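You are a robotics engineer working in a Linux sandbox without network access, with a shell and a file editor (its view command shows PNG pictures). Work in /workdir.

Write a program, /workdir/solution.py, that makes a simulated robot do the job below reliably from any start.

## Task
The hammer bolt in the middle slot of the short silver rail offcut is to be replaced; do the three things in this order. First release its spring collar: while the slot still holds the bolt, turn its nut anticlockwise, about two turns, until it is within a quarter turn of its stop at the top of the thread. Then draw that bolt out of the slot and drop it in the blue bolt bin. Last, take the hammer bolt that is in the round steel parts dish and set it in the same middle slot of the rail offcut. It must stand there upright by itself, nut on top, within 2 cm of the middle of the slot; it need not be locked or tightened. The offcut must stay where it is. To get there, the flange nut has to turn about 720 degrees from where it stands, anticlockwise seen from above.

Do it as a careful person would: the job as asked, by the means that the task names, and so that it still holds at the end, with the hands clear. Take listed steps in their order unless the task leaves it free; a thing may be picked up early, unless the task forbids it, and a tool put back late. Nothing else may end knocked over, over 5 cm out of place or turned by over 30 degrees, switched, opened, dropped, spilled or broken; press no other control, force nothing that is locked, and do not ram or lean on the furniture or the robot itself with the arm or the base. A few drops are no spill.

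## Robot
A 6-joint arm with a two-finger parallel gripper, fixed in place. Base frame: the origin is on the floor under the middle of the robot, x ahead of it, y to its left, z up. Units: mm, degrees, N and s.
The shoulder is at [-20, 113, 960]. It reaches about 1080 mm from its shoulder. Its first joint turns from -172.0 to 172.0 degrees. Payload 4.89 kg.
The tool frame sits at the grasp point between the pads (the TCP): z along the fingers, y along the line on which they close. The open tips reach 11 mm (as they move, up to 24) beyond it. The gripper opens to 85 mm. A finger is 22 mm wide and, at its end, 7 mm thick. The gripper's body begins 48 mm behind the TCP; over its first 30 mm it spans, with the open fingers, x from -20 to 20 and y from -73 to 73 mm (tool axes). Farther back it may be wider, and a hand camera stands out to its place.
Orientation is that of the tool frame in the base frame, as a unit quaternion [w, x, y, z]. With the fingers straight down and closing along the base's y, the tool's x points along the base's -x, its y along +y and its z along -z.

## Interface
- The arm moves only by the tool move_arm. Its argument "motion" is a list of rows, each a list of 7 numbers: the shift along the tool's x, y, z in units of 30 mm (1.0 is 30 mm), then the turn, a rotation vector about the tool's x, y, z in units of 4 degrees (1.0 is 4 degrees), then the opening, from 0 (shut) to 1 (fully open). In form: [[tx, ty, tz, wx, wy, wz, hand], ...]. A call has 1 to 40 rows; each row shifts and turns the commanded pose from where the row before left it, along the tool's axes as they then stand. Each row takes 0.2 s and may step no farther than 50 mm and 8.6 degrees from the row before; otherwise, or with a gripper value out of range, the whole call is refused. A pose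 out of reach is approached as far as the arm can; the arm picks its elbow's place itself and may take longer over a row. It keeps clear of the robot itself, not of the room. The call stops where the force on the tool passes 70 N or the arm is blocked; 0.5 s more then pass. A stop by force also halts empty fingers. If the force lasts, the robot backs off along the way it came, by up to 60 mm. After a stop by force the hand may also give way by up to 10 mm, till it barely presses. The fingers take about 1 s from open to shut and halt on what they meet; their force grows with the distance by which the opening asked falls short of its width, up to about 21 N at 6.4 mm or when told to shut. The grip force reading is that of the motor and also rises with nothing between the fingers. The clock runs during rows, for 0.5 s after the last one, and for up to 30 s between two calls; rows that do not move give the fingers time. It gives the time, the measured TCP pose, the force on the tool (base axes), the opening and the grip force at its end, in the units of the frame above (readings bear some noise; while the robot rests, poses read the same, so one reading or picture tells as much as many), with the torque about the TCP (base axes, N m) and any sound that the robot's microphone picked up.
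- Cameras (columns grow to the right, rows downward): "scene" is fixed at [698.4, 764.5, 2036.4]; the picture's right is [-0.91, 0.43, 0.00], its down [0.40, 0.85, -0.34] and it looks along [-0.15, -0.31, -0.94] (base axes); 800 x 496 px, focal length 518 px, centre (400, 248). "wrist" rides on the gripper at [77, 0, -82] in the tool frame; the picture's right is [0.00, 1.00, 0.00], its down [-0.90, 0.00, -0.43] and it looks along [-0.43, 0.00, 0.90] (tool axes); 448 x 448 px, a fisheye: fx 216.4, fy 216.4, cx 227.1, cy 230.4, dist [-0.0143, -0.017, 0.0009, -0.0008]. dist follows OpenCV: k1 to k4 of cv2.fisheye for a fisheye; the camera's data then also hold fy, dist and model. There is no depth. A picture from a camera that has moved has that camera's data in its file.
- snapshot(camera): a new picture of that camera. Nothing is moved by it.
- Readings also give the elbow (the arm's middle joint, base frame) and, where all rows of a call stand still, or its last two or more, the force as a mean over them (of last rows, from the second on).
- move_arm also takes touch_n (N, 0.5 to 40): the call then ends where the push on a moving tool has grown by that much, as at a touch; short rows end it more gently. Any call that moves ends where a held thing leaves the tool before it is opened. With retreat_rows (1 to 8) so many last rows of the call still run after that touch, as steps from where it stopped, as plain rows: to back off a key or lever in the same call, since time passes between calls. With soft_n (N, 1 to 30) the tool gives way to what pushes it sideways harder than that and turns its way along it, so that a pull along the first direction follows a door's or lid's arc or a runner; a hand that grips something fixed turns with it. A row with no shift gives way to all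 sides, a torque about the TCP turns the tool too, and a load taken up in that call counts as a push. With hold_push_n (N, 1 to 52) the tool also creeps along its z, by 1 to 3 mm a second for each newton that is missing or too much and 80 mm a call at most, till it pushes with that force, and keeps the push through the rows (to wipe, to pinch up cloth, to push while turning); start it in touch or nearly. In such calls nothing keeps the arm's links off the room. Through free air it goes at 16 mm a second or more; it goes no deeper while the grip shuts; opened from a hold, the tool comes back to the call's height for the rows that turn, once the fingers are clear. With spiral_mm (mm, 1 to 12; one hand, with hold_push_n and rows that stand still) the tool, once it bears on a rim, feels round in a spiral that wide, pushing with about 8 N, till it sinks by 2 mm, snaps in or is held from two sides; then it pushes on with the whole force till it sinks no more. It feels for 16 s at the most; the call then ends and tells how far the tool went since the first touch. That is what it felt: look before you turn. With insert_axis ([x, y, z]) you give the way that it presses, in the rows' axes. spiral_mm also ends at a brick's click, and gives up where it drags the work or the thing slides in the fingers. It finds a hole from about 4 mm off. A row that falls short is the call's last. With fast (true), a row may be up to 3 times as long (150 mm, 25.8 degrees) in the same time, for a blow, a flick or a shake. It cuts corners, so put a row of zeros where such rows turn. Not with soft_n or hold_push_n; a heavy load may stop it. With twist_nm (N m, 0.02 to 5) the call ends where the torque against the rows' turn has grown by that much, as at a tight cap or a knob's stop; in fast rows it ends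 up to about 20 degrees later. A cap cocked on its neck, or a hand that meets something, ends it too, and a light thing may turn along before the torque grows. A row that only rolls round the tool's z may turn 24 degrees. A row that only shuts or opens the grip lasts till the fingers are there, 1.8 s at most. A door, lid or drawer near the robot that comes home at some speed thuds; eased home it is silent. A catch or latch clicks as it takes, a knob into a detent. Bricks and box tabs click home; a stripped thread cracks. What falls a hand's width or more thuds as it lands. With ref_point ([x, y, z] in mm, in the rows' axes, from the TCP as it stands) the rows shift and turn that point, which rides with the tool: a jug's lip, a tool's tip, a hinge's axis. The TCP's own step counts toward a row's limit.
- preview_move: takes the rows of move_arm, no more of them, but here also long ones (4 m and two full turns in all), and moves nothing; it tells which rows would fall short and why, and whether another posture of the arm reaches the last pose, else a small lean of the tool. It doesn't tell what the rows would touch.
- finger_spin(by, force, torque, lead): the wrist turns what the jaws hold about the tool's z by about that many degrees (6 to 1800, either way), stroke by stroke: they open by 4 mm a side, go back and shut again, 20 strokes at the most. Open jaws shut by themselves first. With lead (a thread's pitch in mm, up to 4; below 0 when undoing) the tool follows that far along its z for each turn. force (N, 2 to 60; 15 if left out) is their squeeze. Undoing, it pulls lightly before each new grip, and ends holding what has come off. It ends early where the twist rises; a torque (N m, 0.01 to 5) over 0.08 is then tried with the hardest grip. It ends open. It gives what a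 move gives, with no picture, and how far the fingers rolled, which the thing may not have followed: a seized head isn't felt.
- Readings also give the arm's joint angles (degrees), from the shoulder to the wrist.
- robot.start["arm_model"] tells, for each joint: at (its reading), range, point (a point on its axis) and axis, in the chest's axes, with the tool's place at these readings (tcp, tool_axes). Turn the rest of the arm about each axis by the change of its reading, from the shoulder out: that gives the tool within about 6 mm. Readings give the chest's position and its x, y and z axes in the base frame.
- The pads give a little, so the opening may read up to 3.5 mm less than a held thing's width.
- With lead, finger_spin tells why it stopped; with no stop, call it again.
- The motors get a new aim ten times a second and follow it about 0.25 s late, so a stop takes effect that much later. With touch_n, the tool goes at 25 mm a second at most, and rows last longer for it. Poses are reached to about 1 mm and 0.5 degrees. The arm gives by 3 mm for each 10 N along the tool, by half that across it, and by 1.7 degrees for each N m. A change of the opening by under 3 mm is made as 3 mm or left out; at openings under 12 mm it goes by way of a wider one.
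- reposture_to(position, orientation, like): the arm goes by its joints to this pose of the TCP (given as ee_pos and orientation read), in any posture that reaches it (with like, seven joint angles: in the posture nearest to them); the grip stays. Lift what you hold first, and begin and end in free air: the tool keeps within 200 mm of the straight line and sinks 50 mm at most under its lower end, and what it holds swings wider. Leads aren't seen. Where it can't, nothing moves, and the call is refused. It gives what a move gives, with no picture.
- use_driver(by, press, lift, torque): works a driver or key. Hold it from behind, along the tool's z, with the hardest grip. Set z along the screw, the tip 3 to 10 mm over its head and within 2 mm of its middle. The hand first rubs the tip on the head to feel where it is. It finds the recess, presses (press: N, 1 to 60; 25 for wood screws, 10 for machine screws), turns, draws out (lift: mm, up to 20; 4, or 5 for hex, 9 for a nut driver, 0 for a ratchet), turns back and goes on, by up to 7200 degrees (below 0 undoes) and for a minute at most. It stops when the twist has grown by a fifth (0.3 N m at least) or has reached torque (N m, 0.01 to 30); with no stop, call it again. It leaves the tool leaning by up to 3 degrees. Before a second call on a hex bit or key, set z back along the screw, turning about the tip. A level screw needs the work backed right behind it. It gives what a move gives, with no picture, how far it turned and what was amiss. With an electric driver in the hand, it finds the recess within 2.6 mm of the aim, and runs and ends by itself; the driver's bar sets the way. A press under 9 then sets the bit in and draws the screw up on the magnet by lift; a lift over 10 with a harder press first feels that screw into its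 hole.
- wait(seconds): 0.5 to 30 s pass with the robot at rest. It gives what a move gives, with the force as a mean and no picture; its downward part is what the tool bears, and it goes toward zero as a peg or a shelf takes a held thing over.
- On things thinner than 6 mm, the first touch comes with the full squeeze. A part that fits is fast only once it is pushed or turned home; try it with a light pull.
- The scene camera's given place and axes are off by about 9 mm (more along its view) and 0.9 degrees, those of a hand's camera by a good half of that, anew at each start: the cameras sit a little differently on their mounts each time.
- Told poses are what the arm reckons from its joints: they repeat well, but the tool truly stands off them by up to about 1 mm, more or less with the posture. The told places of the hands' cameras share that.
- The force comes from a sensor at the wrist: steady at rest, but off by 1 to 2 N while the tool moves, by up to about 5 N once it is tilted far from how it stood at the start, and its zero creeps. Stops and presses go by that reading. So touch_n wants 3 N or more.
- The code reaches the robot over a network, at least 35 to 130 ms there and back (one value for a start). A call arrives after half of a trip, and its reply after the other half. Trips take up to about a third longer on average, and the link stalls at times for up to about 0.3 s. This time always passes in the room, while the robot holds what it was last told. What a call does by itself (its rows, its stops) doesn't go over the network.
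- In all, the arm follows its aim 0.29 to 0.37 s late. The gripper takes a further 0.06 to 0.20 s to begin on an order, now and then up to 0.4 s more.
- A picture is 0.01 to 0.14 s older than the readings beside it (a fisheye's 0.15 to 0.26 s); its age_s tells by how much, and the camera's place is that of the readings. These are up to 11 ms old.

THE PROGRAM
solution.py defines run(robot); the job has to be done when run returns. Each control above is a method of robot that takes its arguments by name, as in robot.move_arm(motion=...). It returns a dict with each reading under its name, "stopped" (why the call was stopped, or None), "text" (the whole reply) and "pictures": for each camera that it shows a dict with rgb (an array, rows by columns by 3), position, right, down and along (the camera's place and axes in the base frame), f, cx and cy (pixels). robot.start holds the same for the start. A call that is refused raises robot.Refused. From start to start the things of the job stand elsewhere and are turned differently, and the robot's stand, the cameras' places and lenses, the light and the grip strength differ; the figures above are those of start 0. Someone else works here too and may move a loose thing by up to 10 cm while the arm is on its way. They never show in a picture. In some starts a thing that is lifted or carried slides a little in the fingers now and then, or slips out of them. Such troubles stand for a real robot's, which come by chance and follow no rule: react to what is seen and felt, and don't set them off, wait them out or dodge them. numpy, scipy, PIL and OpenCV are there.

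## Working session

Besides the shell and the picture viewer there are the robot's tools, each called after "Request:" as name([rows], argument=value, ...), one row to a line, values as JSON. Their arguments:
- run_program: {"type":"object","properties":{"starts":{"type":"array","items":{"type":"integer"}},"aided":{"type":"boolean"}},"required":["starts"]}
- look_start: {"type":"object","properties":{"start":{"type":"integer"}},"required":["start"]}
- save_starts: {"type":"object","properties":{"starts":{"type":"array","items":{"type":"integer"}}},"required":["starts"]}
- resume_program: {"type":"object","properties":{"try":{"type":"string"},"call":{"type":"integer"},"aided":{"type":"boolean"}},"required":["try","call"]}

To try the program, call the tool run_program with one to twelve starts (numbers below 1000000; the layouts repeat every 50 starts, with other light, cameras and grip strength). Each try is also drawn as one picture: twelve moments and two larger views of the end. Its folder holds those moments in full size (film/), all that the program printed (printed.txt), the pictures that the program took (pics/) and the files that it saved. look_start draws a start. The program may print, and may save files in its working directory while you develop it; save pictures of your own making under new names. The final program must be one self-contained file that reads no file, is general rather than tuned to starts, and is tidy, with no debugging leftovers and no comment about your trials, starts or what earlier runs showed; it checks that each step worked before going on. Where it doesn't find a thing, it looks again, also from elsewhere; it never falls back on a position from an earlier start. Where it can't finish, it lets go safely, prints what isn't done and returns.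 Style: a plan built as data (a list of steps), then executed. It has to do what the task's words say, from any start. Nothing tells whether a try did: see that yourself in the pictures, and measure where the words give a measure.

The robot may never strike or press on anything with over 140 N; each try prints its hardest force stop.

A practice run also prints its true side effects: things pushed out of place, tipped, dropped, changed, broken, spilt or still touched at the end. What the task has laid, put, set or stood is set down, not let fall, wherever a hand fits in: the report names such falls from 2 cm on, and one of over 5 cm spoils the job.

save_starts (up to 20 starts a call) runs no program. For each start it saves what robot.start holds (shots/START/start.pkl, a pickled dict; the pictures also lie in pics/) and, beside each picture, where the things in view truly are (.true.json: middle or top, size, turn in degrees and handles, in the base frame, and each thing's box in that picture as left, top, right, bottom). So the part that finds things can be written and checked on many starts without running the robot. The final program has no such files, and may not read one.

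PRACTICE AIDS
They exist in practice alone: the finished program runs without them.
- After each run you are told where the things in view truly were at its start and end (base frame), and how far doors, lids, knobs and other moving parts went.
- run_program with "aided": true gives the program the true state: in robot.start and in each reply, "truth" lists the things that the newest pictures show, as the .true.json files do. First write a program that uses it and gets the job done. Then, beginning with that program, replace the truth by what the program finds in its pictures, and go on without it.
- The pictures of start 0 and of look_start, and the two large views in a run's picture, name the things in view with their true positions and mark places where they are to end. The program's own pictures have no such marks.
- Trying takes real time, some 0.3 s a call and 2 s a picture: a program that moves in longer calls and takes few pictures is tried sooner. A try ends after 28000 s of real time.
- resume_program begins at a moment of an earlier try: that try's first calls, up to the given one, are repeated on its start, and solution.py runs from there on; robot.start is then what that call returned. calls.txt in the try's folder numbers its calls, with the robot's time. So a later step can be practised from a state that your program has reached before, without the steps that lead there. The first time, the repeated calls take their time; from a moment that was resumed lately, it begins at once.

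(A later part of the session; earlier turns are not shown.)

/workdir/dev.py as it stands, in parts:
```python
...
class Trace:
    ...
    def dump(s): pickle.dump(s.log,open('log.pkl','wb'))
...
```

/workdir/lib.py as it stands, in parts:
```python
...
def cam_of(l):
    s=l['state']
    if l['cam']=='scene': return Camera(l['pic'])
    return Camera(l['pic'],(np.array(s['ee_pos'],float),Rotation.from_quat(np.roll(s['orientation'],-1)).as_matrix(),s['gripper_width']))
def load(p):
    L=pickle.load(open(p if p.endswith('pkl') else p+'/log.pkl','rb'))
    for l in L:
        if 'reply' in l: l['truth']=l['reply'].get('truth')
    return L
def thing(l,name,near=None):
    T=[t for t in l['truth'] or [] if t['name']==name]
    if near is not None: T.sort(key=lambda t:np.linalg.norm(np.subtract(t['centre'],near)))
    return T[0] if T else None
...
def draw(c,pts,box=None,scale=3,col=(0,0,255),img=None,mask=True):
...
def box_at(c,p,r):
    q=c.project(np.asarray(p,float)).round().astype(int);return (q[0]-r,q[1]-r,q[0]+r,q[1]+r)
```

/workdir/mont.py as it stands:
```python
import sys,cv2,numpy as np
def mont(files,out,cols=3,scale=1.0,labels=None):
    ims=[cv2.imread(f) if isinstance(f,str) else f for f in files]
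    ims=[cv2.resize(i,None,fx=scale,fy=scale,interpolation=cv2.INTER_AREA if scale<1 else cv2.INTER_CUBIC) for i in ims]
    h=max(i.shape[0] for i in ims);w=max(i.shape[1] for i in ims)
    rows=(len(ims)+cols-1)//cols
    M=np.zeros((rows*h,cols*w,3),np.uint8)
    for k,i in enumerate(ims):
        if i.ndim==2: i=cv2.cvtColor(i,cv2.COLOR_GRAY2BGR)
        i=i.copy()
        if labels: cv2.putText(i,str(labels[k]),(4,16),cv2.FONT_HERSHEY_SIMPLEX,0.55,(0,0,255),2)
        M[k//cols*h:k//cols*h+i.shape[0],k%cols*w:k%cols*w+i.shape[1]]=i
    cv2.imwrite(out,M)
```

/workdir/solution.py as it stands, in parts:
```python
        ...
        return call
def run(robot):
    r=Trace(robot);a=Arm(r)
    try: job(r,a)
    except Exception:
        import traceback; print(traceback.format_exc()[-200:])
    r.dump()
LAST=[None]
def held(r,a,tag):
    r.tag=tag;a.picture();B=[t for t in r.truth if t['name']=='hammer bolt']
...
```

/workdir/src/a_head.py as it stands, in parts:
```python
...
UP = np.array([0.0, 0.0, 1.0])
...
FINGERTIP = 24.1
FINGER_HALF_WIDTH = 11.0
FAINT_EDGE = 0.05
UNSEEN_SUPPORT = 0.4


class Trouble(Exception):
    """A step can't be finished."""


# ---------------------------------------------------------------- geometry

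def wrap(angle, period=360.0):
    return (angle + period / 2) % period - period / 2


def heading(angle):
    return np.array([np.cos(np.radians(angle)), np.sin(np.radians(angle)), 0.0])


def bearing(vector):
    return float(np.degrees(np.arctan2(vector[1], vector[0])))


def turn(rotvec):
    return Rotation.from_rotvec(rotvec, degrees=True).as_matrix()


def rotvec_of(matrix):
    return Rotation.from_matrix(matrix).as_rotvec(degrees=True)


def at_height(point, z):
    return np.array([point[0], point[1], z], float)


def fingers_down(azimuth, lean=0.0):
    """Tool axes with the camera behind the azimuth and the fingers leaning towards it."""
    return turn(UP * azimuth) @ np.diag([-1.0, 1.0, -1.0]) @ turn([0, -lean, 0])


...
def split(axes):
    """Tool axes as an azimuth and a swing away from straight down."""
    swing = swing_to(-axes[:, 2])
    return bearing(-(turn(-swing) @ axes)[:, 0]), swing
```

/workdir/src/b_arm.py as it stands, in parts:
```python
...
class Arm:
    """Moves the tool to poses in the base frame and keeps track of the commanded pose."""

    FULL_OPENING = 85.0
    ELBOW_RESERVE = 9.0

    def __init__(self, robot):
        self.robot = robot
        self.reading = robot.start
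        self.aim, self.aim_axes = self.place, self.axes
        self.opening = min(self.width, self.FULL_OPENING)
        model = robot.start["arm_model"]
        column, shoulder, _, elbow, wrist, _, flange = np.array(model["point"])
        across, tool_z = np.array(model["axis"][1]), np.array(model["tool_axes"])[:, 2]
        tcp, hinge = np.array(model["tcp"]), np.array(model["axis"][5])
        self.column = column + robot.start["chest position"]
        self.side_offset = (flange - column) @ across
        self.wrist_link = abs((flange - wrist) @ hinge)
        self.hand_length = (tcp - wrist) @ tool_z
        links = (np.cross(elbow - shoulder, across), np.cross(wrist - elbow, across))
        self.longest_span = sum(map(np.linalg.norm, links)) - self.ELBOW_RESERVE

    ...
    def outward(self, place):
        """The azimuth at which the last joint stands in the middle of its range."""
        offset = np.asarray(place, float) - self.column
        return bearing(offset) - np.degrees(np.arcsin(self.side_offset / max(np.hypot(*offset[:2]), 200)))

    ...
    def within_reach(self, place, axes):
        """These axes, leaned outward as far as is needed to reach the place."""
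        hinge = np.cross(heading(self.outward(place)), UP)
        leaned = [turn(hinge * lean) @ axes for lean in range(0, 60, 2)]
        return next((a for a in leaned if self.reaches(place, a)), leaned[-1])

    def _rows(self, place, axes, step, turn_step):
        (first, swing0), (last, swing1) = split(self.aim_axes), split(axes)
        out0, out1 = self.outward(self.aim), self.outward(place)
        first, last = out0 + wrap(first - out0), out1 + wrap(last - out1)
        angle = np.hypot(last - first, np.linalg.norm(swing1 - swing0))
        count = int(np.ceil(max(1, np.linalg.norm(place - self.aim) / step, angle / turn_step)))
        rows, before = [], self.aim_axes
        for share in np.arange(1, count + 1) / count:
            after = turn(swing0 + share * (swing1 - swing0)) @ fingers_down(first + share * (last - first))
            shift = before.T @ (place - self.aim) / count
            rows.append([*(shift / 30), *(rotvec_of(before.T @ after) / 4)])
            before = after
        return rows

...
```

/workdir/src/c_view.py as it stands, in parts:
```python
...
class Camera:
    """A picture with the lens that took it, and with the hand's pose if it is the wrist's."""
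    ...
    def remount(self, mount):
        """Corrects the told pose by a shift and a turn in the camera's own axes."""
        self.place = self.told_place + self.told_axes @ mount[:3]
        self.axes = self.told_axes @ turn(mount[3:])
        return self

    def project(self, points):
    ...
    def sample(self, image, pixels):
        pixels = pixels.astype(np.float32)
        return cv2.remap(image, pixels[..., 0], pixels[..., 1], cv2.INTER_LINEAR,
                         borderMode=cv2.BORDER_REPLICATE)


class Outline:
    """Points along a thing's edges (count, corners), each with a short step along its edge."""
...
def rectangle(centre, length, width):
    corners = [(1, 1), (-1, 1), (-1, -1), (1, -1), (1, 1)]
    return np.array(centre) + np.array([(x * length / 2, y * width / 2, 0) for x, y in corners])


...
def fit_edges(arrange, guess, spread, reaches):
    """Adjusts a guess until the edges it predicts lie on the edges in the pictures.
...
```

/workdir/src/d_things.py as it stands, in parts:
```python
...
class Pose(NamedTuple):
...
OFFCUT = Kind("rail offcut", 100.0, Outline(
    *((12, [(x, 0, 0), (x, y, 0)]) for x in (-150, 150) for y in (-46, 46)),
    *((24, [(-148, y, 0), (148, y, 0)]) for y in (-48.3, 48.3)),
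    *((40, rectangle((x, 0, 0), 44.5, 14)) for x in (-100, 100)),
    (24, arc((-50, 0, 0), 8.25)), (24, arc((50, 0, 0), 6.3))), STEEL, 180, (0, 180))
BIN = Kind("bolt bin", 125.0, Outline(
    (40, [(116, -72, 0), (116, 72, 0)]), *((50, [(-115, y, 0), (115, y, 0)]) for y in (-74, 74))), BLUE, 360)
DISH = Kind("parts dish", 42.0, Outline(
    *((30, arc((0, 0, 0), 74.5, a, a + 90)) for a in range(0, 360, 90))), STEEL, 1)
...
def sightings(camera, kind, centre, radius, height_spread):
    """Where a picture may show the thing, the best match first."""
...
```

```bash
cd /workdir && python - <<'EOF'
s=open('src/b_arm.py').read()
i=s.index('    def _rows(')
s=s[:i]+'''    def _line(self, place, axes, step):
        """Waypoints on a straight line, turning the way round that the last joint allows."""
        (first, swing0), (last, swing1) = split(self.aim_axes), split(axes)
        out0, out1 = self.outward(self.aim), self.outward(place)
        first, last = out0 + wrap(first - out0), out1 + wrap(last - out1)
        angle = abs(last - first) + np.linalg.norm(swing1 - swing0)
        count = int(np.ceil(max(1, np.linalg.norm(place - self.aim) / step, angle / self.TURN_STEP)))
        return [(self.aim + share * (place - self.aim),
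                 turn(swing0 + share * (swing1 - swing0)) @ fingers_down(first + share * (last - first)))
                for share in np.arange(1, count + 1) / count]

    def _follow(self, waypoints, **options):
        """Runs through the waypoints. Returns why it was stopped, or None."""
        poses = [(self.aim, self.aim_axes), *waypoints]
        rows = [[*(a.T @ (q - p) / 30), *(rotvec_of(a.T @ b) / 4), self.opening / self.FULL_OPENING]
                for (p, a), (q, b) in zip(poses, waypoints)]
        for start in range(0, len(rows), 40):
            self.reading = self.robot.move_arm(motion=np.array(rows[start:start + 40]).tolist(), **options)
            if self.reading["stopped"]:
                break
        stopped, (place, axes) = self.reading["stopped"], waypoints[-1]
        askew = np.linalg.norm(rotvec_of(self.axes.T @ axes)) > 1.0
        self.arrived = not stopped and not askew and np.linalg.norm(self.place - place) < 1.8
        self.aim = place if self.arrived else self.place
        self.aim_axes = self.axes if askew or "measured one" in (stopped or "") else axes
        return stopped

    def move(self, place, axes=None, step=35.0, **options):
        """Goes to the pose in a straight line. Returns why it was stopped, or None."""
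        place = np.asarray(place, float)
        axes = self.aim_axes if axes is None else axes
        settle = [] if options else [(place, axes)]
        for _ in range(3):
            stopped = self._follow(self._line(place, axes, step) + settle, **options)
            if stopped or self.arrived:
                return stopped
        raise Trouble("the arm can't reach a pose")

    def swivel(self, centre, angle, rise=0.0, **options):
        """Turns the hand about the vertical through a centre, anticlockwise seen from above."""
        count = int(np.ceil(abs(angle) / self.TURN_STEP))
        shares = np.arange(1, count + 1) / count
        return self._follow([(centre + turn(UP * angle * s) @ (self.aim - centre) + UP * rise * s,
                              turn(UP * angle * s) @ self.aim_axes) for s in shares], **options)

    def open_to(self, opening):
        """Opens or shuts the fingers on the spot. Returns the width they come to."""
        self.opening = opening
        self.reading = self.robot.move_arm(motion=[[0.0] * 6 + [opening / self.FULL_OPENING]])
        return self.width
'''
s=s.replace("    ELBOW_RESERVE = 9.0\n","    ELBOW_RESERVE = 9.0\n    TURN_STEP = 7.5\n")
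s=s.replace("        self.opening = min(","        self.arrived = True\n        self.opening = min(")
open('src/b_arm.py','w').write(s)
s=open('src/d_things.py').read()
s+='''

def calibrate(views, top):
    """Finds the wrist camera's mount and the offcut's pose from (camera, sighting) pairs all round it."""
    system = np.vstack([np.column_stack([np.eye(3)[:, :2], -camera.told_axes]) for camera, _ in views])
    seen = np.concatenate([pose.place - UP * top for _, pose in views])
    x, y, *shift = np.linalg.lstsq(system, seen, rcond=None)[0]

    def arrange(values):
        edges = OFFCUT.outline.at(np.r_[values[6:8], top], turn(UP * values[8]))
        return [(camera.remount(values[:6]), *edges) for camera, _ in views]

    fits = [fit_edges(arrange, [*shift, 0, 0, 0, x, y, views[0][1].yaw + turned],
                      [4, 4, 6, 1, 1, 1, 3, 3, 2], (6, 4, 3, 2, 2)) for turned in OFFCUT.lookalikes]
    values, support = max(fits, key=lambda fit: np.nanmean(fit[1]))
    return min(map(np.nanmean, support)), values[:6], Pose(np.r_[values[6:8], top], values[8])
'''
open('src/d_things.py','w').write(s)
EOF
cat > src/g_job.py <<'EOF'


# ---------------------------------------------------------------- the job

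class Job:
    """The steps of the job, and what has been learnt about the bench so far."""

    def __init__(self, robot):
        self.robot = robot
        self.arm = Arm(robot)
        self.bench = USUAL_BENCH_HEIGHT
        self.mount = None
        self.seen = {}

    # ---- looking

    def look(self, name="wrist"):
        picture = self.robot.snapshot(camera=name)["pictures"][name]
        if name != "wrist":
            return Camera(picture)
        camera = Camera(picture, (self.arm.place, self.arm.axes, self.arm.width))
        return camera if self.mount is None else camera.remount(self.mount)

    def spot(self, camera, kind, centre, radius):
        """The poses at which the picture shows a thing of this kind, the best match first."""
        calibrated = camera.hand is not None and self.mount is not None
        poses = []
        for match, pose in sightings(camera, kind, at_height(centre, self.bench + kind.height), radius,
                                     1.0 if calibrated else 9.0):
            if match > GOOD_MATCH and all(np.linalg.norm(pose.place - p.place) > 60 for p in poses):
                poses.append(pose)
        return poses

    def clues(self, kind):
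        """Places worth a close look: where the thing was last, then what other viewpoints suggest."""
        if kind.name in self.seen:
            yield self.seen[kind.name].place
        ahead = bearing(self.arm.place - self.arm.column)
        for side in (None, 0, 40, -40, 80, -80):
            if side is not None:
                self.travel(at_height(self.arm.column + 520 * heading(ahead + side), self.bench + 400))
            for camera in (self.look("scene"), self.look()):
                yield from (pose.place for pose in self.spot(camera, kind, self.arm.column, REACH)[:2])

    def find(self, kind):
        """Hovers over the thing and measures it from there."""
        for clue in self.clues(kind):
            for _ in range(2):
                self.hover(at_height(clue, self.bench + max(kind.height + 160, 230)))
                poses = self.spot(self.look(), kind, clue, 150)
                if not poses:
                    break
                self.seen[kind.name] = poses[0]
                if np.linalg.norm((poses[0].place - clue)[:2]) < 45:
                    return poses[0]
                clue = poses[0].place
        raise Trouble(f"the {kind.name} is nowhere to be seen")

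    # ---- moving

    def go(self, place, axes=None, step=35.0):
        """A move through free air, in which only losing the bolt is no surprise."""
        stopped = self.arm.move(place, axes, step)
        if stopped and LOST_HOLD in stopped:
            raise Slipped()
        if stopped:
            raise Trouble(f"the hand met something ({stopped})")

    def travel(self, place, axes=None):
        """Rises clear of everything on the bench, crosses over and comes down at the place."""
        arm, safe = self.arm, self.bench + TRAVEL_HEIGHT
        axes = arm.within_reach(place, fingers_down(arm.outward(place))) if axes is None else axes
        if np.linalg.norm((place - arm.aim)[:2]) > 60:
            for stop, wanted in ((arm.aim, arm.aim_axes), (place, axes)):
                if stop[2] < safe - 1:
                    self.go(at_height(stop, safe), arm.within_reach(at_height(stop, safe), wanted))
        self.go(place, axes)

    def hover(self, place):
        """Goes over the place, or as near to it as the arm gets with little lean."""
        offset = (place - self.arm.column) * [1, 1, 0]
        self.travel(place - offset * max(0.0, 1 - HOVER_RADIUS / np.linalg.norm(offset)))

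    # ---- steps

    def survey_bench(self):
        camera = Camera(self.robot.start["pictures"]["scene"])
        for kind in (OFFCUT, BIN, DISH):
            for pose in self.spot(camera, kind, self.arm.column, REACH)[:1]:
                self.seen[kind.name] = pose

    def feel_offcut_height(self):
        """Touches the offcut's bare top lightly, which fixes the height of everything else."""
        arm, offcut = self.arm, self.find(OFFCUT)
        spots = [offcut.place + offcut.axes @ [x, y, 0] for x in (-75, 75) for y in (-20, 20)]
        spot = min(spots, key=lambda s: np.linalg.norm(s - arm.column))
        place = at_height(spot, self.bench + OFFCUT.height + FINGERTIP + 35)
        arm.opening = 0.0
        self.travel(place)
        if not arm.move(place - UP * 65, step=2.0, touch_n=4):
            raise Trouble("the offcut's top wasn't felt")
        self.bench = lowest_fingertip(arm.place, arm.axes) - OFFCUT.height
        self.go(arm.aim + UP * 60)

    def calibrate_camera(self):
        """Views the offcut from all round, to learn how the wrist camera really sits on the hand."""
        arm = self.arm
        arm.opening = arm.FULL_OPENING
        for start in (0, 25, -25):
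            self.mount, views = None, []
            offcut = self.find(OFFCUT) if start else self.seen[OFFCUT.name]
            for azimuth, rise in ((0, 150), (-115, 82), (0, 82), (115, 82)):
                place = at_height(offcut.place, self.bench + OFFCUT.height + rise)
                self.travel(place, arm.within_reach(place, fingers_down(arm.outward(place) + azimuth + start)))
                camera = self.look()
                views += [(camera, pose) for pose in self.spot(camera, OFFCUT, offcut.place, 40)[:1]]
            if len(views) == 4:
                match, mount, offcut = calibrate(views, self.bench + OFFCUT.height)
                if match > GOOD_MATCH:
                    self.mount, self.seen[OFFCUT.name] = mount, offcut
                    return
        raise Trouble("the wrist camera couldn't be calibrated")
EOF
python - <<'EOF'
s=open('/workdir/src/a_head.py').read()
s=s.replace("UNSEEN_SUPPORT = 0.4\n","""UNSEEN_SUPPORT = 0.4
GOOD_MATCH = 0.48
USUAL_BENCH_HEIGHT = 850.0
REACH = 1120.0
HOVER_RADIUS = 880.0
TRAVEL_HEIGHT = 205.0
LOST_HOLD = "left the tool"
""")
s=s.replace('''

# ---------------------------------------------------------------- geometry''','''

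class Slipped(Trouble):
    """The bolt has left the fingers."""


# ---------------------------------------------------------------- geometry''')
s+='''

def lowest_fingertip(place, axes):
    return place[2] + FINGERTIP * axes[2, 2] - FINGER_HALF_WIDTH * abs(axes[2, 0])
'''
open('/workdir/src/a_head.py','w').write(s)
s=open('/workdir/dev.py').read()
i=s.index('def run(robot)')
s=s[:i]+'''def run(robot):
    r=Trace(robot);j=Job(r)
    try: job(r,j)
    except Exception:
        import traceback; print(traceback.format_exc()[-300:])
    r.log.append(dict(tag='meta',mount=j.mount,bench=j.bench,seen={k:(p.place,p.yaw) for k,p in j.seen.items()},cam=None,truth=None))
    r.dump()
'''
open('/workdir/dev.py','w').write(s)
EOF
cat > exp2.py <<'EOF'
def job(r,j):
    a=j.arm;rng=np.random.default_rng(int(abs(a.place[0]*10)))
    r.tag='find';j.survey_bench();j.feel_offcut_height();r.tag='cal';j.calibrate_camera()
    t=[t for t in r.truth if t['name']=='rail offcut'][0];o=j.seen[OFFCUT.name]
    print('bench',round(j.bench,1),'mount',j.mount.round(1),'err',(o.place-at_height(t['centre'],950)).round(1),round(wrap(o.yaw-t['yaw']),1))
    a.opening=50;r.tag='dish';d=j.find(DISH)
    b=min([t for t in r.truth if t['name']=='hammer bolt'],key=lambda t:t['centre'][2]);c=at_height(b['centre'],864);out=a.outward(c)
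    print('dish',(d.place-at_height(c,892)).round(1))
    for az,lean in((-120,0),(-60,20),(0,0),(0,30),(60,20),(120,0)):
        R=fingers_down(out+az,lean);j.travel(c+UP*(64+11*np.sin(np.radians(lean)))-FINGERTIP*R[:,2],R);r.tag=f'stand{lean}';j.look()
    for k in range(3):
        j.go(c+UP*90,fingers_down(out));r.tag='stand0';j.look()
        b=min([t for t in r.truth if t['name']=='hammer bolt'],key=lambda t:t['centre'][2]);c=at_height(b['centre'],864)
        if b['tilt']>3: return
        tw=[rng.uniform(-6,6),rng.uniform(-25,25),rng.uniform(-60,60)][k];lean=[0,0,rng.choice([0,25])][k]
        R=fingers_down(out+wrap(b['yaw']-out,180)-tw,lean);p=c+UP*35-11*R[:,2]+R[:,0]*rng.uniform(-2,2)
        j.go(p+UP*45,R);j.go(p,step=10);a.open_to(0);r.tag='held_dish';j.look()
        j.go(p+UP*60,step=15);r.tag='held_up';j.look()
        q=at_height(0.5*(p+o.place),1055);j.go(at_height(p,1055));j.go(q);r.tag='held_mid';j.look()
        if np.hypot(*(o.place-a.column)[:2])<850:
            q=o.place+o.axes@[0,30,110];j.go(q);r.tag='held_rail';j.look()
        j.go(at_height(p,1055));j.go(p+UP*14);a.move(p-UP*3,step=1.5,touch_n=4);a.open_to(50);j.go(a.aim+UP*45)
EOF
cat > build.sh <<'EOF'
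#!/bin/sh
cd /workdir && cat src/[a-y]_*.py "$@" > solution.py && python -c "import ast;ast.parse(open('solution.py').read())"
EOF
chmod +x build.sh; ./build.sh dev.py exp2.py
```

```text
Traceback (most recent call last):
  File "<stdin>", line 26, in <module>
ValueError: substring not found
```

Request:
run_program(starts=[22,23], aided=true)

```text
start 22: the program crashed; ended at 0 s after 0 calls; force stops 0; side effects: none; picture: runs/012_start22/film.png
truly, at the start (base frame, mm): flange nut middle [425.0, 676.0, 975.0], turned to 720.0 degrees (shut 0.0, open 3703.0); hammer bolt middle [425.0, 676.0, 965.0], turned 177.0 degrees; bolt bin middle [896.0, 378.0, 912.0], turned 89.0 degrees; hammer bolt middle [420.0, 440.0, 890.0], turned 0.0 degrees; rail offcut middle [425.0, 676.0, 900.0], turned 177.0 degrees
truly, at the end (base frame, mm): flange nut middle [425.0, 676.0, 975.0], turned to 720.0 degrees (shut 0.0, open 3703.0); hammer bolt middle [425.0, 676.0, 965.0], turned 177.0 degrees; bolt bin middle [896.0, 378.0, 912.0], turned 89.0 degrees; hammer bolt middle [420.0, 440.0, 890.0], turned 0.0 degrees; rail offcut middle [425.0, 676.0, 900.0], turned 177.0 degrees
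truly, parts that move: flange nut turns from 0 (shut) to 3703 (open) degrees: 720 at the start, 720 to 720 on the way, 720 at the end
Traceback (most recent call last):
KeyError: 'run'

start 23: the program crashed; ended at 0 s after 0 calls; force stops 0; side effects: none; picture: runs/012_start23/film.png
truly, at the start (base frame, mm): flange nut middle [194.0, 666.0, 975.0], turned to 720.0 degrees (shut 0.0, open 3703.0); hammer bolt middle [194.0, 666.0, 965.0], turned -9.0 degrees; bolt bin middle [605.0, 520.0, 912.0], turned -175.0 degrees; rail offcut middle [194.0, 666.0, 900.0], turned -9.0 degrees
truly, at the end (base frame, mm): flange nut middle [194.0, 666.0, 975.0], turned to 720.0 degrees (shut 0.0, open 3703.0); hammer bolt middle [194.0, 666.0, 965.0], turned -9.0 degrees; bolt bin middle [605.0, 520.0, 912.0], turned -175.0 degrees; rail offcut middle [194.0, 666.0, 900.0], turned -9.0 degrees
truly, parts that move: flange nut turns from 0 (shut) to 3703 (open) degrees: 720 at the start, 720 to 720 on the way, 720 at the end
Traceback (most recent call last):
KeyError: 'run'
```

```bash
cd /workdir && cat >> dev.py <<'EOF'
def run(robot):
    r=Trace(robot);j=Job(r)
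    try: job(r,j)
    except Exception:
        import traceback; print(traceback.format_exc()[-300:])
    r.log.append(dict(tag='meta',mount=j.mount,bench=j.bench,seen={k:(p.place,p.yaw) for k,p in j.seen.items()},cam=None,truth=None))
    r.dump()
EOF
./build.sh dev.py exp2.py && grep -c "def run" solution.py && grep -n "class Slipped\|def lowest\|GOOD_MATCH =" solution.py
```

```text
1
20:GOOD_MATCH = 0.48
32:class Slipped(Trouble):
82:def lowest_fingertip(place, axes):
```

Request:
run_program(starts=[22,23], aided=true)

```text
start 22: the program ran to its end; ended at 145 s after 84 calls; force stops 0; side effects: none; picture: runs/013_start22/film.png
truly, at the start (base frame, mm): flange nut middle [425.0, 676.0, 975.0], turned to 720.0 degrees (shut 0.0, open 3703.0); hammer bolt middle [425.0, 676.0, 965.0], turned 177.0 degrees; bolt bin middle [896.0, 378.0, 912.0], turned 89.0 degrees; hammer bolt middle [420.0, 440.0, 890.0], turned 0.0 degrees; rail offcut middle [425.0, 676.0, 900.0], turned 177.0 degrees
truly, at the end (base frame, mm): flange nut middle [425.0, 676.0, 975.0], turned to 720.0 degrees (shut 0.0, open 3703.0); hammer bolt middle [425.0, 676.0, 965.0], turned 177.0 degrees; bolt bin middle [896.0, 378.0, 912.0], turned 89.0 degrees; hammer bolt middle [420.0, 439.0, 890.0], turned 0.0 degrees; rail offcut middle [425.0, 676.0, 900.0], turned 177.0 degrees; flange nut middle [420.0, 439.0, 904.0], turned to 0.0 degrees (shut 0.0, open 3703.0); sprung washer middle [420.0, 439.0, 878.0], slid to -0.0 (shut 0.0, open 18.0); steel parts dish middle [420.0, 440.0, 871.0], turned 0.0 degrees; sprung washer middle [425.0, 676.0, 953.0], slid to -0.0 (shut 0.0, open 18.0); ring spanner middle [753.0, 646.0, 854.0], turned 12.0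 degrees; marker pen middle [740.0, 730.0, 859.0], turned 25.0 degrees
truly, parts that move: flange nut turns from 0 (shut) to 3703 (open) degrees: 720 at the start, 720 to 720 on the way, 720 at the end; flange nut turns from 0 (shut) to 3703 (open) degrees: 720 at the start, 720 to 720 on the way, 720 at the end; sprung washer slides from 0 (shut) to 18 (open) mm: -0 at the start, -0 to -0 on the way, -0 at the end; flange nut turns from 0 (shut) to 3703 (open) degrees: 0 at the start, 0 to 0 on the way, 0 at the end; flange nut turns from 0 (shut) to 3703 (open) degrees: 0 at the start, 0 to 0 on the way, 0 at the end; flange nut turns from 0 (shut) to 3703 (open) degrees: 0 at the start, 0 to 0 on the way, 0 at the end; flange nut turns from 0 (shut) to 3703 (open) degrees: 0 at the start, 0 to 0 on the way, 0 at the end; flange nut turns from 0 (shut) to 3703 (open) degrees: 0 at the start, 0 to 0 on the way, 0 at the end
bench 849.8 mount [ 1.8 -4.6  2.  -0.2  0.1  0.1] err [-0.3 -0.5 -0.2] 0.3
dish [ 1.2  1.3 -1.3]

start 23: the program ran to its end; ended at 142 s after 84 calls; force stops 0; side effects: none; picture: runs/013_start23/film.png
truly, at the start (base frame, mm): flange nut middle [194.0, 666.0, 975.0], turned to 720.0 degrees (shut 0.0, open 3703.0); hammer bolt middle [194.0, 666.0, 965.0], turned -9.0 degrees; bolt bin middle [605.0, 520.0, 912.0], turned -175.0 degrees; rail offcut middle [194.0, 666.0, 900.0], turned -9.0 degrees
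truly, at the end (base frame, mm): flange nut middle [194.0, 666.0, 975.0], turned to 720.0 degrees (shut 0.0, open 3703.0); hammer bolt middle [194.0, 666.0, 965.0], turned -9.0 degrees; bolt bin middle [605.0, 520.0, 912.0], turned -175.0 degrees; hammer bolt middle [421.0, 491.0, 890.0], turned 0.0 degrees; rail offcut middle [194.0, 666.0, 900.0], turned -9.0 degrees; flange nut middle [421.0, 491.0, 904.0], turned to 0.0 degrees (shut 0.0, open 3703.0); sprung washer middle [421.0, 491.0, 878.0], slid to -0.0 (shut 0.0, open 18.0); steel parts dish middle [420.0, 490.0, 871.0], turned 0.0 degrees; sprung washer middle [194.0, 666.0, 953.0], slid to -0.0 (shut 0.0, open 18.0); ring spanner middle [753.0, 696.0, 854.0], turned 12.0 degrees; marker pen middle [740.0, 780.0, 859.0], turned 25.0 degrees
truly, parts that move: flange nut turns from 0 (shut) to 3703 (open) degrees: 720 at the start, 720 to 720 on the way, 720 at the end; flange nut turns from 0 (shut) to 3703 (open) degrees: 720 at the start, 720 to 720 on the way, 720 at the end; sprung washer slides from 0 (shut) to 18 (open) mm: -0 at the start, -0 to -0 on the way, -0 at the end; flange nut turns from 0 (shut) to 3703 (open) degrees: 0 at the start, 0 to 0 on the way, -0 at the end; flange nut turns from 0 (shut) to 3703 (open) degrees: 0 at the start, 0 to 0 on the way, 0 at the end; flange nut turns from 0 (shut) to 3703 (open) degrees: 0 at the start, 0 to 0 on the way, 0 at the end; flange nut turns from 0 (shut) to 3703 (open) degrees: 0 at the start, 0 to 0 on the way, 0 at the end; flange nut turns from 0 (shut) to 3703 (open) degrees: 0 at the start, 0 to 0 on the way, 0 at the end
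bench 849.5 mount [-3.1  3.8 -2.1 -0.2 -0.2 -0.1] err [-0.4 -0.9 -0.5] 0.2
dish [0.6 0.6 0. ]
```

Request:
run_program(starts=[8,24,25,29,55,62], aided=true)

```text
start 8: the program ran to its end; ended at 144 s after 78 calls; force stops 0; side effects: none; picture: runs/014_start8/film.png
truly, at the start (base frame, mm): flange nut middle [467.0, 842.0, 975.0], turned to 720.0 degrees (shut 0.0, open 3703.0); hammer bolt middle [467.0, 842.0, 965.0], turned -159.0 degrees; bolt bin middle [748.0, 414.0, 912.0], turned 88.0 degrees; rail offcut middle [467.0, 842.0, 900.0], turned -159.0 degrees; flange nut middle [420.0, 440.0, 904.0], turned to 0.0 degrees (shut 0.0, open 3703.0)
truly, at the end (base frame, mm): flange nut middle [467.0, 842.0, 975.0], turned to 720.0 degrees (shut 0.0, open 3703.0); hammer bolt middle [467.0, 842.0, 965.0], turned -159.0 degrees; bolt bin middle [748.0, 414.0, 912.0], turned 88.0 degrees; hammer bolt middle [421.0, 440.0, 890.0], turned 0.0 degrees; rail offcut middle [467.0, 842.0, 900.0], turned -159.0 degrees; flange nut middle [421.0, 440.0, 904.0], turned to 0.0 degrees (shut 0.0, open 3703.0); sprung washer middle [421.0, 440.0, 878.0], slid to -0.0 (shut 0.0, open 18.0); steel parts dish middle [420.0, 440.0, 871.0], turned 0.0 degrees; sprung washer middle [467.0, 842.0, 953.0], slid to -0.0 (shut 0.0, open 18.0); ring spanner middle [753.0, 646.0, 854.0], turned 12.0 degrees; marker pen middle [740.0, 730.0, 859.0], turned 25.0 degrees
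truly, parts that move: flange nut turns from 0 (shut) to 3703 (open) degrees: 720 at the start, 720 to 720 on the way, 720 at the end; flange nut turns from 0 (shut) to 3703 (open) degrees: 0 at the start, 0 to 0 on the way, 0 at the end; sprung washer slides from 0 (shut) to 18 (open) mm: -0 at the start, -0 to -0 on the way, -0 at the end; flange nut turns from 0 (shut) to 3703 (open) degrees: 720 at the start, 720 to 720 on the way, 720 at the end; flange nut turns from 0 (shut) to 3703 (open) degrees: 0 at the start, 0 to 0 on the way, 0 at the end; flange nut turns from 0 (shut) to 3703 (open) degrees: 0 at the start, 0 to 0 on the way, 0 at the end; flange nut turns from 0 (shut) to 3703 (open) degrees: 0 at the start, 0 to 0 on the way, 0 at the end; flange nut turns from 0 (shut) to 3703 (open) degrees: 0 at the start, 0 to 0 on the way, 0 at the end
bench 849.8 mount [ -0.8   3.7 -11.7   0.    0.2   0.3] err [-0.9 -0.6 -0.2] -0.7
dish [0.2 0.4 0.5]

start 24: the program ran to its end; ended at 150 s after 85 calls; force stops 0; side effects: none; picture: runs/014_start24/film.png
truly, at the start (base frame, mm): flange nut middle [855.0, 121.0, 975.0], turned to 720.0 degrees (shut 0.0, open 3703.0); hammer bolt middle [855.0, 121.0, 965.0], turned -119.0 degrees; bolt bin middle [910.0, -220.0, 912.0], turned -129.0 degrees; hammer bolt middle [643.0, -21.0, 890.0], turned -45.0 degrees; rail offcut middle [855.0, 121.0, 900.0], turned -119.0 degrees; flange nut middle [643.0, -21.0, 904.0], turned to 0.0 degrees (shut 0.0, open 3703.0); sprung washer middle [643.0, -21.0, 878.0], slid to -0.0 (shut 0.0, open 18.0); steel parts dish middle [643.0, -21.0, 871.0], turned -45.0 degrees
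truly, at the end (base frame, mm): flange nut middle [855.0, 121.0, 975.0], turned to 720.0 degrees (shut 0.0, open 3703.0); hammer bolt middle [855.0, 121.0, 965.0], turned -119.0 degrees; bolt bin middle [910.0, -220.0, 912.0], turned -129.0 degrees; hammer bolt middle [643.0, -22.0, 890.0], turned -53.0 degrees; rail offcut middle [855.0, 121.0, 900.0], turned -119.0 degrees; flange nut middle [643.0, -22.0, 904.0], turned to 0.0 degrees (shut 0.0, open 3703.0); sprung washer middle [643.0, -22.0, 878.0], slid to -0.0 (shut 0.0, open 18.0); steel parts dish middle [643.0, -21.0, 871.0], turned -45.0 degrees; sprung washer middle [855.0, 121.0, 953.0], slid to -0.0 (shut 0.0, open 18.0); ring spanner middle [1025.0, -111.0, 854.0], turned -33.0 degrees; marker pen middle [1075.0, -42.0, 859.0], turned -20.0 degrees
truly, parts that move: flange nut turns from 0 (shut) to 3703 (open) degrees: 720 at the start, 720 to 720 on the way, 720 at the end; flange nut turns from 0 (shut) to 3703 (open) degrees: 0 at the start, 0 to 0 on the way, 0 at the end; sprung washer slides from 0 (shut) to 18 (open) mm: -0 at the start, -0 to -0 on the way, -0 at the end; flange nut turns from 0 (shut) to 3703 (open) degrees: 0 at the start, 0 to 0 on the way, 0 at the end; flange nut turns from 0 (shut) to 3703 (open) degrees: 0 at the start, 0 to 0 on the way, 0 at the end; flange nut turns from 0 (shut) to 3703 (open) degrees: 0 at the start, 0 to 0 on the way, 0 at the end; flange nut turns from 0 (shut) to 3703 (open) degrees: 0 at the start, 0 to 0 on the way, 0 at the end; flange nut turns from 0 (shut) to 3703 (open) degrees: 0 at the start, 0 to 0 on the way, 0 at the end
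bench 850.4 mount [-5.3  0.7 -8.8 -0.3 -0.  -0. ] err [-0.9 -0.1  0.4] -0.1
dish [ 1.2 -0.6  0. ]

start 25: the program ran to its end; ended at 148 s after 84 calls; force stops 0; side effects: none; picture: runs/014_start25/film.png
truly, at the start (base frame, mm): flange nut middle [777.0, -204.0, 975.0], turned to 720.0 degrees (shut 0.0, open 3703.0); hammer bolt middle [777.0, -204.0, 965.0], turned 26.0 degrees; bolt bin middle [368.0, -576.0, 912.0], turned -2.0 degrees; hammer bolt middle [390.0, -170.0, 890.0], turned -90.0 degrees; rail offcut middle [777.0, -204.0, 900.0], turned 26.0 degrees
truly, at the end (base frame, mm): flange nut middle [777.0, -204.0, 975.0], turned to 720.0 degrees (shut 0.0, open 3703.0); hammer bolt middle [777.0, -204.0, 965.0], turned 26.0 degrees; bolt bin middle [368.0, -576.0, 912.0], turned -2.0 degrees; hammer bolt middle [388.0, -170.0, 890.0], turned -102.0 degrees; rail offcut middle [777.0, -204.0, 900.0], turned 26.0 degrees; flange nut middle [388.0, -170.0, 904.0], turned to 0.1 degrees (shut 0.0, open 3703.0); sprung washer middle [388.0, -170.0, 878.0], slid to -0.0 (shut 0.0, open 18.0); steel parts dish middle [390.0, -170.0, 871.0], turned -90.0 degrees; sprung washer middle [777.0, -204.0, 953.0], slid to -0.0 (shut 0.0, open 18.0); ring spanner middle [596.0, -503.0, 854.0], turned -78.0 degrees; marker pen middle [680.0, -490.0, 859.0], turned -65.0 degrees
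truly, parts that move: flange nut turns from 0 (shut) to 3703 (open) degrees: 720 at the start, 720 to 720 on the way, 720 at the end; flange nut turns from 0 (shut) to 3703 (open) degrees: 720 at the start, 720 to 720 on the way, 720 at the end; sprung washer slides from 0 (shut) to 18 (open) mm: -0 at the start, -0 to -0 on the way, -0 at the end; flange nut turns from 0 (shut) to 3703 (open) degrees: 0 at the start, 0 to 0 on the way, 0 at the end; flange nut turns from 0 (shut) to 3703 (open) degrees: -0 at the start, -0 to -0 on the way, -0 at the end; flange nut turns from 0 (shut) to 3703 (open) degrees: 0 at the start, 0 to 0 on the way, 0 at the end; flange nut turns from 0 (shut) to 3703 (open) degrees: 0 at the start, 0 to 0 on the way, 0 at the end; flange nut turns from 0 (shut) to 3703 (open) degrees: 0 at the start, 0 to 0 on the way, 0 at the end
bench 849.4 mount [-3.1  1.5  0.7 -0.8  0.3  0.1] err [-0.2  1.2 -0.6] 0.0
dish [ 0.8 -0.4  0. ]

start 29: the program ran to its end; ended at 155 s after 85 calls; force stops 0; side effects: none; picture: runs/014_start29/film.png
truly, at the start (base frame, mm): flange nut middle [842.0, 65.0, 975.0], turned to 720.0 degrees (shut 0.0, open 3703.0); bolt bin middle [559.0, -570.0, 912.0], turned 178.0 degrees; rail offcut middle [842.0, 65.0, 900.0], turned 137.0 degrees; flange nut middle [490.0, -70.0, 904.0], turned to 0.0 degrees (shut 0.0, open 3703.0)
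truly, at the end (base frame, mm): flange nut middle [842.0, 65.0, 975.0], turned to 720.0 degrees (shut 0.0, open 3703.0); bolt bin middle [559.0, -570.0, 912.0], turned 178.0 degrees; hammer bolt middle [491.0, -70.0, 890.0], turned -87.0 degrees; rail offcut middle [842.0, 65.0, 900.0], turned 137.0 degrees; flange nut middle [491.0, -70.0, 904.0], turned to 0.0 degrees (shut 0.0, open 3703.0); sprung washer middle [491.0, -70.0, 878.0], slid to -0.0 (shut 0.0, open 18.0); steel parts dish middle [490.0, -70.0, 871.0], turned -90.0 degrees; sprung washer middle [842.0, 65.0, 953.0], slid to -0.0 (shut 0.0, open 18.0); ring spanner middle [696.0, -403.0, 854.0], turned -78.0 degrees; marker pen middle [780.0, -390.0, 859.0], turned -65.0 degrees
truly, parts that move: flange nut turns from 0 (shut) to 3703 (open) degrees: 720 at the start, 720 to 720 on the way, 720 at the end; flange nut turns from 0 (shut) to 3703 (open) degrees: 0 at the start, 0 to 0 on the way, 0 at the end; sprung washer slides from 0 (shut) to 18 (open) mm: -0 at the start, -0 to -0 on the way, -0 at the end; flange nut turns from 0 (shut) to 3703 (open) degrees: -0 at the start, -0 to -0 on the way, -0 at the end; flange nut turns from 0 (shut) to 3703 (open) degrees: 0 at the start, 0 to 0 on the way, 0 at the end; flange nut turns from 0 (shut) to 3703 (open) degrees: 0 at the start, 0 to 0 on the way, 0 at the end; flange nut turns from 0 (shut) to 3703 (open) degrees: 0 at the start, 0 to 0 on the way, 0 at the end; flange nut turns from 0 (shut) to 3703 (open) degrees: 0 at the start, 0 to 0 on the way, 0 at the end
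bench 850.0 mount [ 4.1 -0.8 -6.  -0.1 -0.2 -0.2] err [-0.5 -0.  -0. ] 0.4
dish [ 0.9 -0.7 -1.4]

start 55: the program ran to its end; ended at 150 s after 85 calls; force stops 0; side effects: none; picture: runs/014_start55/film.png
truly, at the start (base frame, mm): flange nut middle [777.0, 302.0, 975.0], turned to 720.0 degrees (shut 0.0, open 3703.0); hammer bolt middle [777.0, 302.0, 965.0], turned 97.0 degrees; bolt bin middle [911.0, -220.0, 912.0], turned -119.0 degrees; rail offcut middle [777.0, 302.0, 900.0], turned 97.0 degrees; flange nut middle [643.0, -21.0, 904.0], turned to 0.0 degrees (shut 0.0, open 3703.0)
truly, at the end (base frame, mm): flange nut middle [777.0, 302.0, 975.0], turned to 720.0 degrees (shut 0.0, open 3703.0); hammer bolt middle [777.0, 302.0, 965.0], turned 97.0 degrees; bolt bin middle [911.0, -220.0, 912.0], turned -119.0 degrees; hammer bolt middle [645.0, -22.0, 890.0], turned -45.0 degrees; rail offcut middle [777.0, 302.0, 900.0], turned 97.0 degrees; flange nut middle [645.0, -22.0, 904.0], turned to 0.0 degrees (shut 0.0, open 3703.0); sprung washer middle [645.0, -22.0, 878.0], slid to -0.0 (shut 0.0, open 18.0); steel parts dish middle [643.0, -21.0, 871.0], turned -45.0 degrees; sprung washer middle [777.0, 302.0, 953.0], slid to -0.0 (shut 0.0, open 18.0); ring spanner middle [1025.0, -111.0, 854.0], turned -33.0 degrees; marker pen middle [1075.0, -42.0, 859.0], turned -20.0 degrees
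truly, parts that move: flange nut turns from 0 (shut) to 3703 (open) degrees: 720 at the start, 720 to 720 on the way, 720 at the end; flange nut turns from 0 (shut) to 3703 (open) degrees: 0 at the start, 0 to 0 on the way, 0 at the end; sprung washer slides from 0 (shut) to 18 (open) mm: -0 at the start, -0 to -0 on the way, -0 at the end; flange nut turns from 0 (shut) to 3703 (open) degrees: 0 at the start, 0 to 0 on the way, 0 at the end; flange nut turns from 0 (shut) to 3703 (open) degrees: 0 at the start, 0 to 0 on the way, 0 at the end; flange nut turns from 0 (shut) to 3703 (open) degrees: 0 at the start, 0 to 0 on the way, 0 at the end; flange nut turns from 0 (shut) to 3703 (open) degrees: 0 at the start, 0 to 0 on the way, 0 at the end; flange nut turns from 0 (shut) to 3703 (open) degrees: 0 at the start, 0 to 0 on the way, 0 at the end
bench 848.9 mount [ 2.9  0.9 -7.3 -0.1  0.  -0. ] err [-0.4 -1.4 -1.1] 0.4
dish [ 1.  -1.6 -1.9]

start 62: the program ran to its end; ended at 143 s after 84 calls; force stops 0; side effects: none; picture: runs/014_start62/film.png
truly, at the start (base frame, mm): flange nut middle [839.0, 174.0, 975.0], turned to 720.0 degrees (shut 0.0, open 3703.0); hammer bolt middle [839.0, 174.0, 965.0], turned -50.0 degrees; bolt bin middle [884.0, -251.0, 912.0], turned -29.0 degrees; hammer bolt middle [643.0, -21.0, 890.0], turned -45.0 degrees; rail offcut middle [839.0, 174.0, 900.0], turned -50.0 degrees; flange nut middle [643.0, -21.0, 904.0], turned to 0.0 degrees (shut 0.0, open 3703.0); sprung washer middle [643.0, -21.0, 878.0], slid to -0.0 (shut 0.0, open 18.0)
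truly, at the end (base frame, mm): flange nut middle [839.0, 174.0, 975.0], turned to 720.0 degrees (shut 0.0, open 3703.0); hammer bolt middle [839.0, 174.0, 965.0], turned -50.0 degrees; bolt bin middle [884.0, -251.0, 912.0], turned -29.0 degrees; hammer bolt middle [645.0, -23.0, 890.0], turned -44.0 degrees; rail offcut middle [839.0, 174.0, 900.0], turned -50.0 degrees; flange nut middle [645.0, -23.0, 904.0], turned to 0.1 degrees (shut 0.0, open 3703.0); sprung washer middle [645.0, -23.0, 878.0], slid to -0.0 (shut 0.0, open 18.0); steel parts dish middle [643.0, -21.0, 871.0], turned -45.0 degrees; sprung washer middle [839.0, 174.0, 953.0], slid to -0.0 (shut 0.0, open 18.0); ring spanner middle [1025.0, -111.0, 854.0], turned -33.0 degrees; marker pen middle [1075.0, -42.0, 859.0], turned -20.0 degrees
truly, parts that move: flange nut turns from 0 (shut) to 3703 (open) degrees: 720 at the start, 720 to 720 on the way, 720 at the end; flange nut turns from 0 (shut) to 3703 (open) degrees: 0 at the start, 0 to 0 on the way, 0 at the end; sprung washer slides from 0 (shut) to 18 (open) mm: -0 at the start, -0 to -0 on the way, -0 at the end; flange nut turns from 0 (shut) to 3703 (open) degrees: 0 at the start, 0 to 0 on the way, 0 at the end; flange nut turns from 0 (shut) to 3703 (open) degrees: 0 at the start, 0 to 0 on the way, 0 at the end; flange nut turns from 0 (shut) to 3703 (open) degrees: 0 at the start, 0 to 0 on the way, 0 at the end; flange nut turns from 0 (shut) to 3703 (open) degrees: 0 at the start, 0 to 0 on the way, 0 at the end; flange nut turns from 0 (shut) to 3703 (open) degrees: 0 at the start, 0 to 0 on the way, 0 at the end
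bench 849.7 mount [ 2.2  6.3 -1.5  0.   0.3  0.2] err [-0.7 -1.2 -0.3] -0.9
dish [ 1.6 -0.6 -1.6]
```

```bash
cd /workdir && cat >> lib.py <<'EOF'
def runs(*pat):
    for p in pat:
        for d in sorted(glob.glob(f'/workdir/runs/{p}')):
            L=load(d);m=L[-1]
            if m['tag']!='meta' or m['mount'] is None: continue
            yield d.split('/')[-1],L[:-1],m
def slope_at(c,P,S):
    px=c.project(P);al=c.project(P+S)-px;al/=np.linalg.norm(al,axis=-1,keepdims=True);n=al[...,::-1]*[1,-1]
    return np.linalg.norm(c.sample(c.tones,px+0.7*n)-c.sample(c.tones,px-0.7*n),axis=-1)/1.4
EOF
cat > t11.py <<'EOF'
from lib import *
rs=np.arange(3,22,0.25);zs=np.arange(0,56,0.25)
H={k:[] for k in('near','side','far')}
for name,L,m in runs('013_*','014_*'):
    t=thing([l for l in L if l['tag']=='cal'][-1],'rail offcut');off=m['seen']['rail offcut'][0]-at_height(t['centre'],950)
    for l in L:
        if l['tag'].startswith('stand'):
            c=cam_of(l).remount(m['mount']);b=thing(l,'hammer bolt',l['state']['ee_pos']);p=at_height(b['centre'],864)+off
            az=bearing(c.place-p)
            for k,A in(('near',range(-40,41,10)),('side',(-90,-80,-70,70,80,90)),('far',range(140,221,10))):
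                h=0
                for a in A:
                    P=p+rs[None,:,None]*heading(az+a)+zs[:,None,None]*UP;g=slope_at(c,P,0.3*heading(az+a+90));h=h+g**2/(g**2+0.1**2)/len(A)
                H[k].append(h)
H={k:np.mean(v,0) for k,v in H.items()};H['both']=np.sqrt(H['near']*H['side'])
ims=[]
for k,h in H.items():
    im=cv2.applyColorMap((np.clip(h/h.max(),0,1)*255).astype(np.uint8)[::-1],cv2.COLORMAP_TURBO);im=cv2.resize(im,None,fx=4,fy=4,interpolation=cv2.INTER_CUBIC)
    for z in range(0,56,5): cv2.putText(im,str(z),(0,int((56-z)*16)),0,0.5,(255,255,255),1);cv2.line(im,(20,int((56-z)*16)-2),(30,int((56-z)*16)-2),(255,255,255),1)
    for r in (5,10,15,20): cv2.line(im,(int((r-3)*16)+2,0),(int((r-3)*16)+2,900),(255,255,255),1)
    ims.append(im)
mont(ims,'v/m.png',4,1,list(H))
EOF
python t11.py
```

```text
(no output)
```

View /workdir/v/m.png

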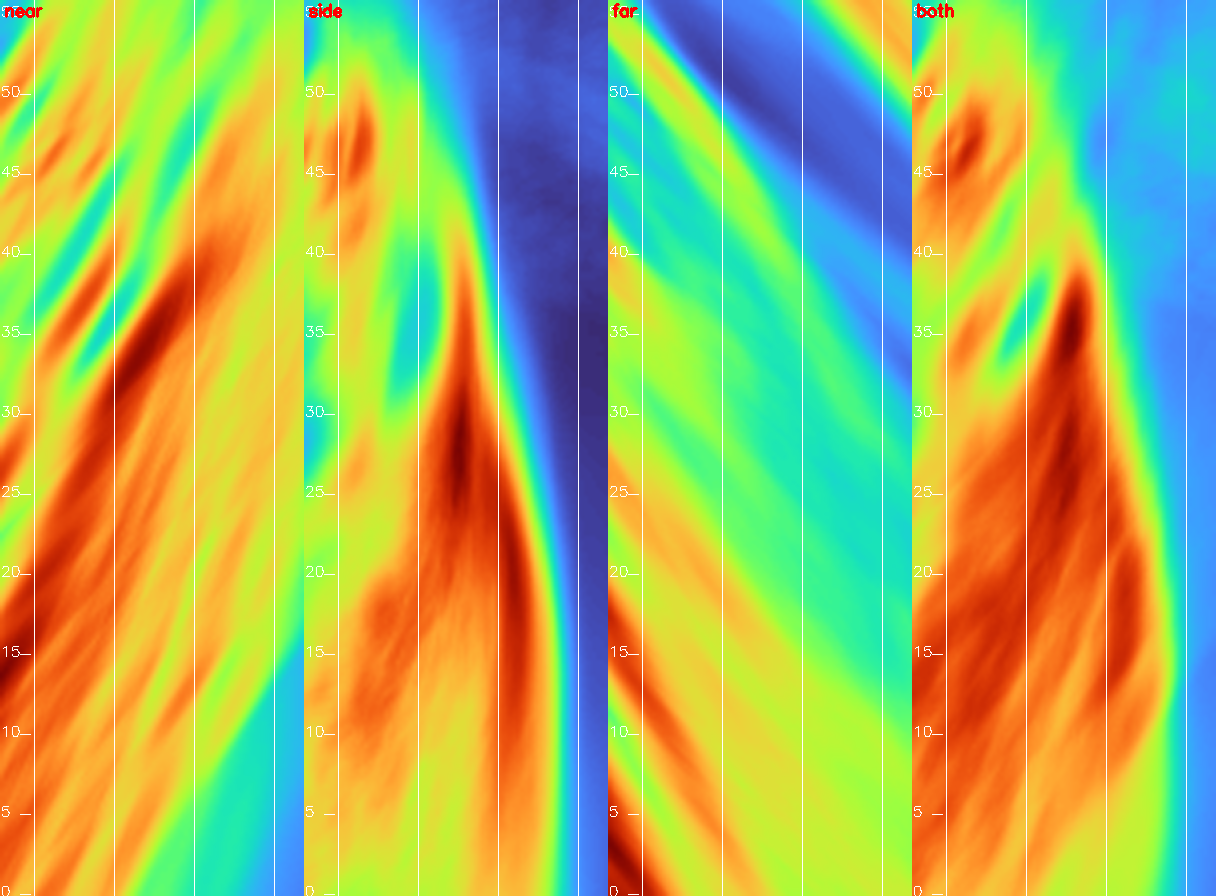

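```bash
cd /workdir && cat > t12.py <<'EOF'
from lib import *
ims=[];lab=[]
for name,L,m in runs('013_*','014_start8'):
    t=thing([l for l in L if l['tag']=='cal'][-1],'rail offcut');off=m['seen']['rail offcut'][0]-at_height(t['centre'],950)
    for l in L:
        if l['tag'] in('held_mid',):
            c=cam_of(l).remount(m['mount']);b=thing(l,'hammer bolt',l['state']['ee_pos']);p=np.array(b['centre'])-UP*26+off
            R=turn(UP*b['yaw']);az=bearing(c.place-p)-b['yaw']
            o=Outline((40,rectangle((0,0,0),34,12)),(30,arc((0,0,11.5),18,az-90,az+90)),(20,arc((0,0,35),12.8,az-90,az+90)),(14,arc((0,0,46.5),6.2)))
            ims.append(draw(c,o.at(p,R)[0],box_at(c,p+UP*20,42),7,mask=False));lab.append(f"{name[4:]} tw {wrap(b['yaw']-split(c.hand[1])[0],180):.0f} tilt {b['tilt']}")
mont(ims,'v/m.png',3,1,lab)
EOF
python t12.py
```

```text
(no output)
```

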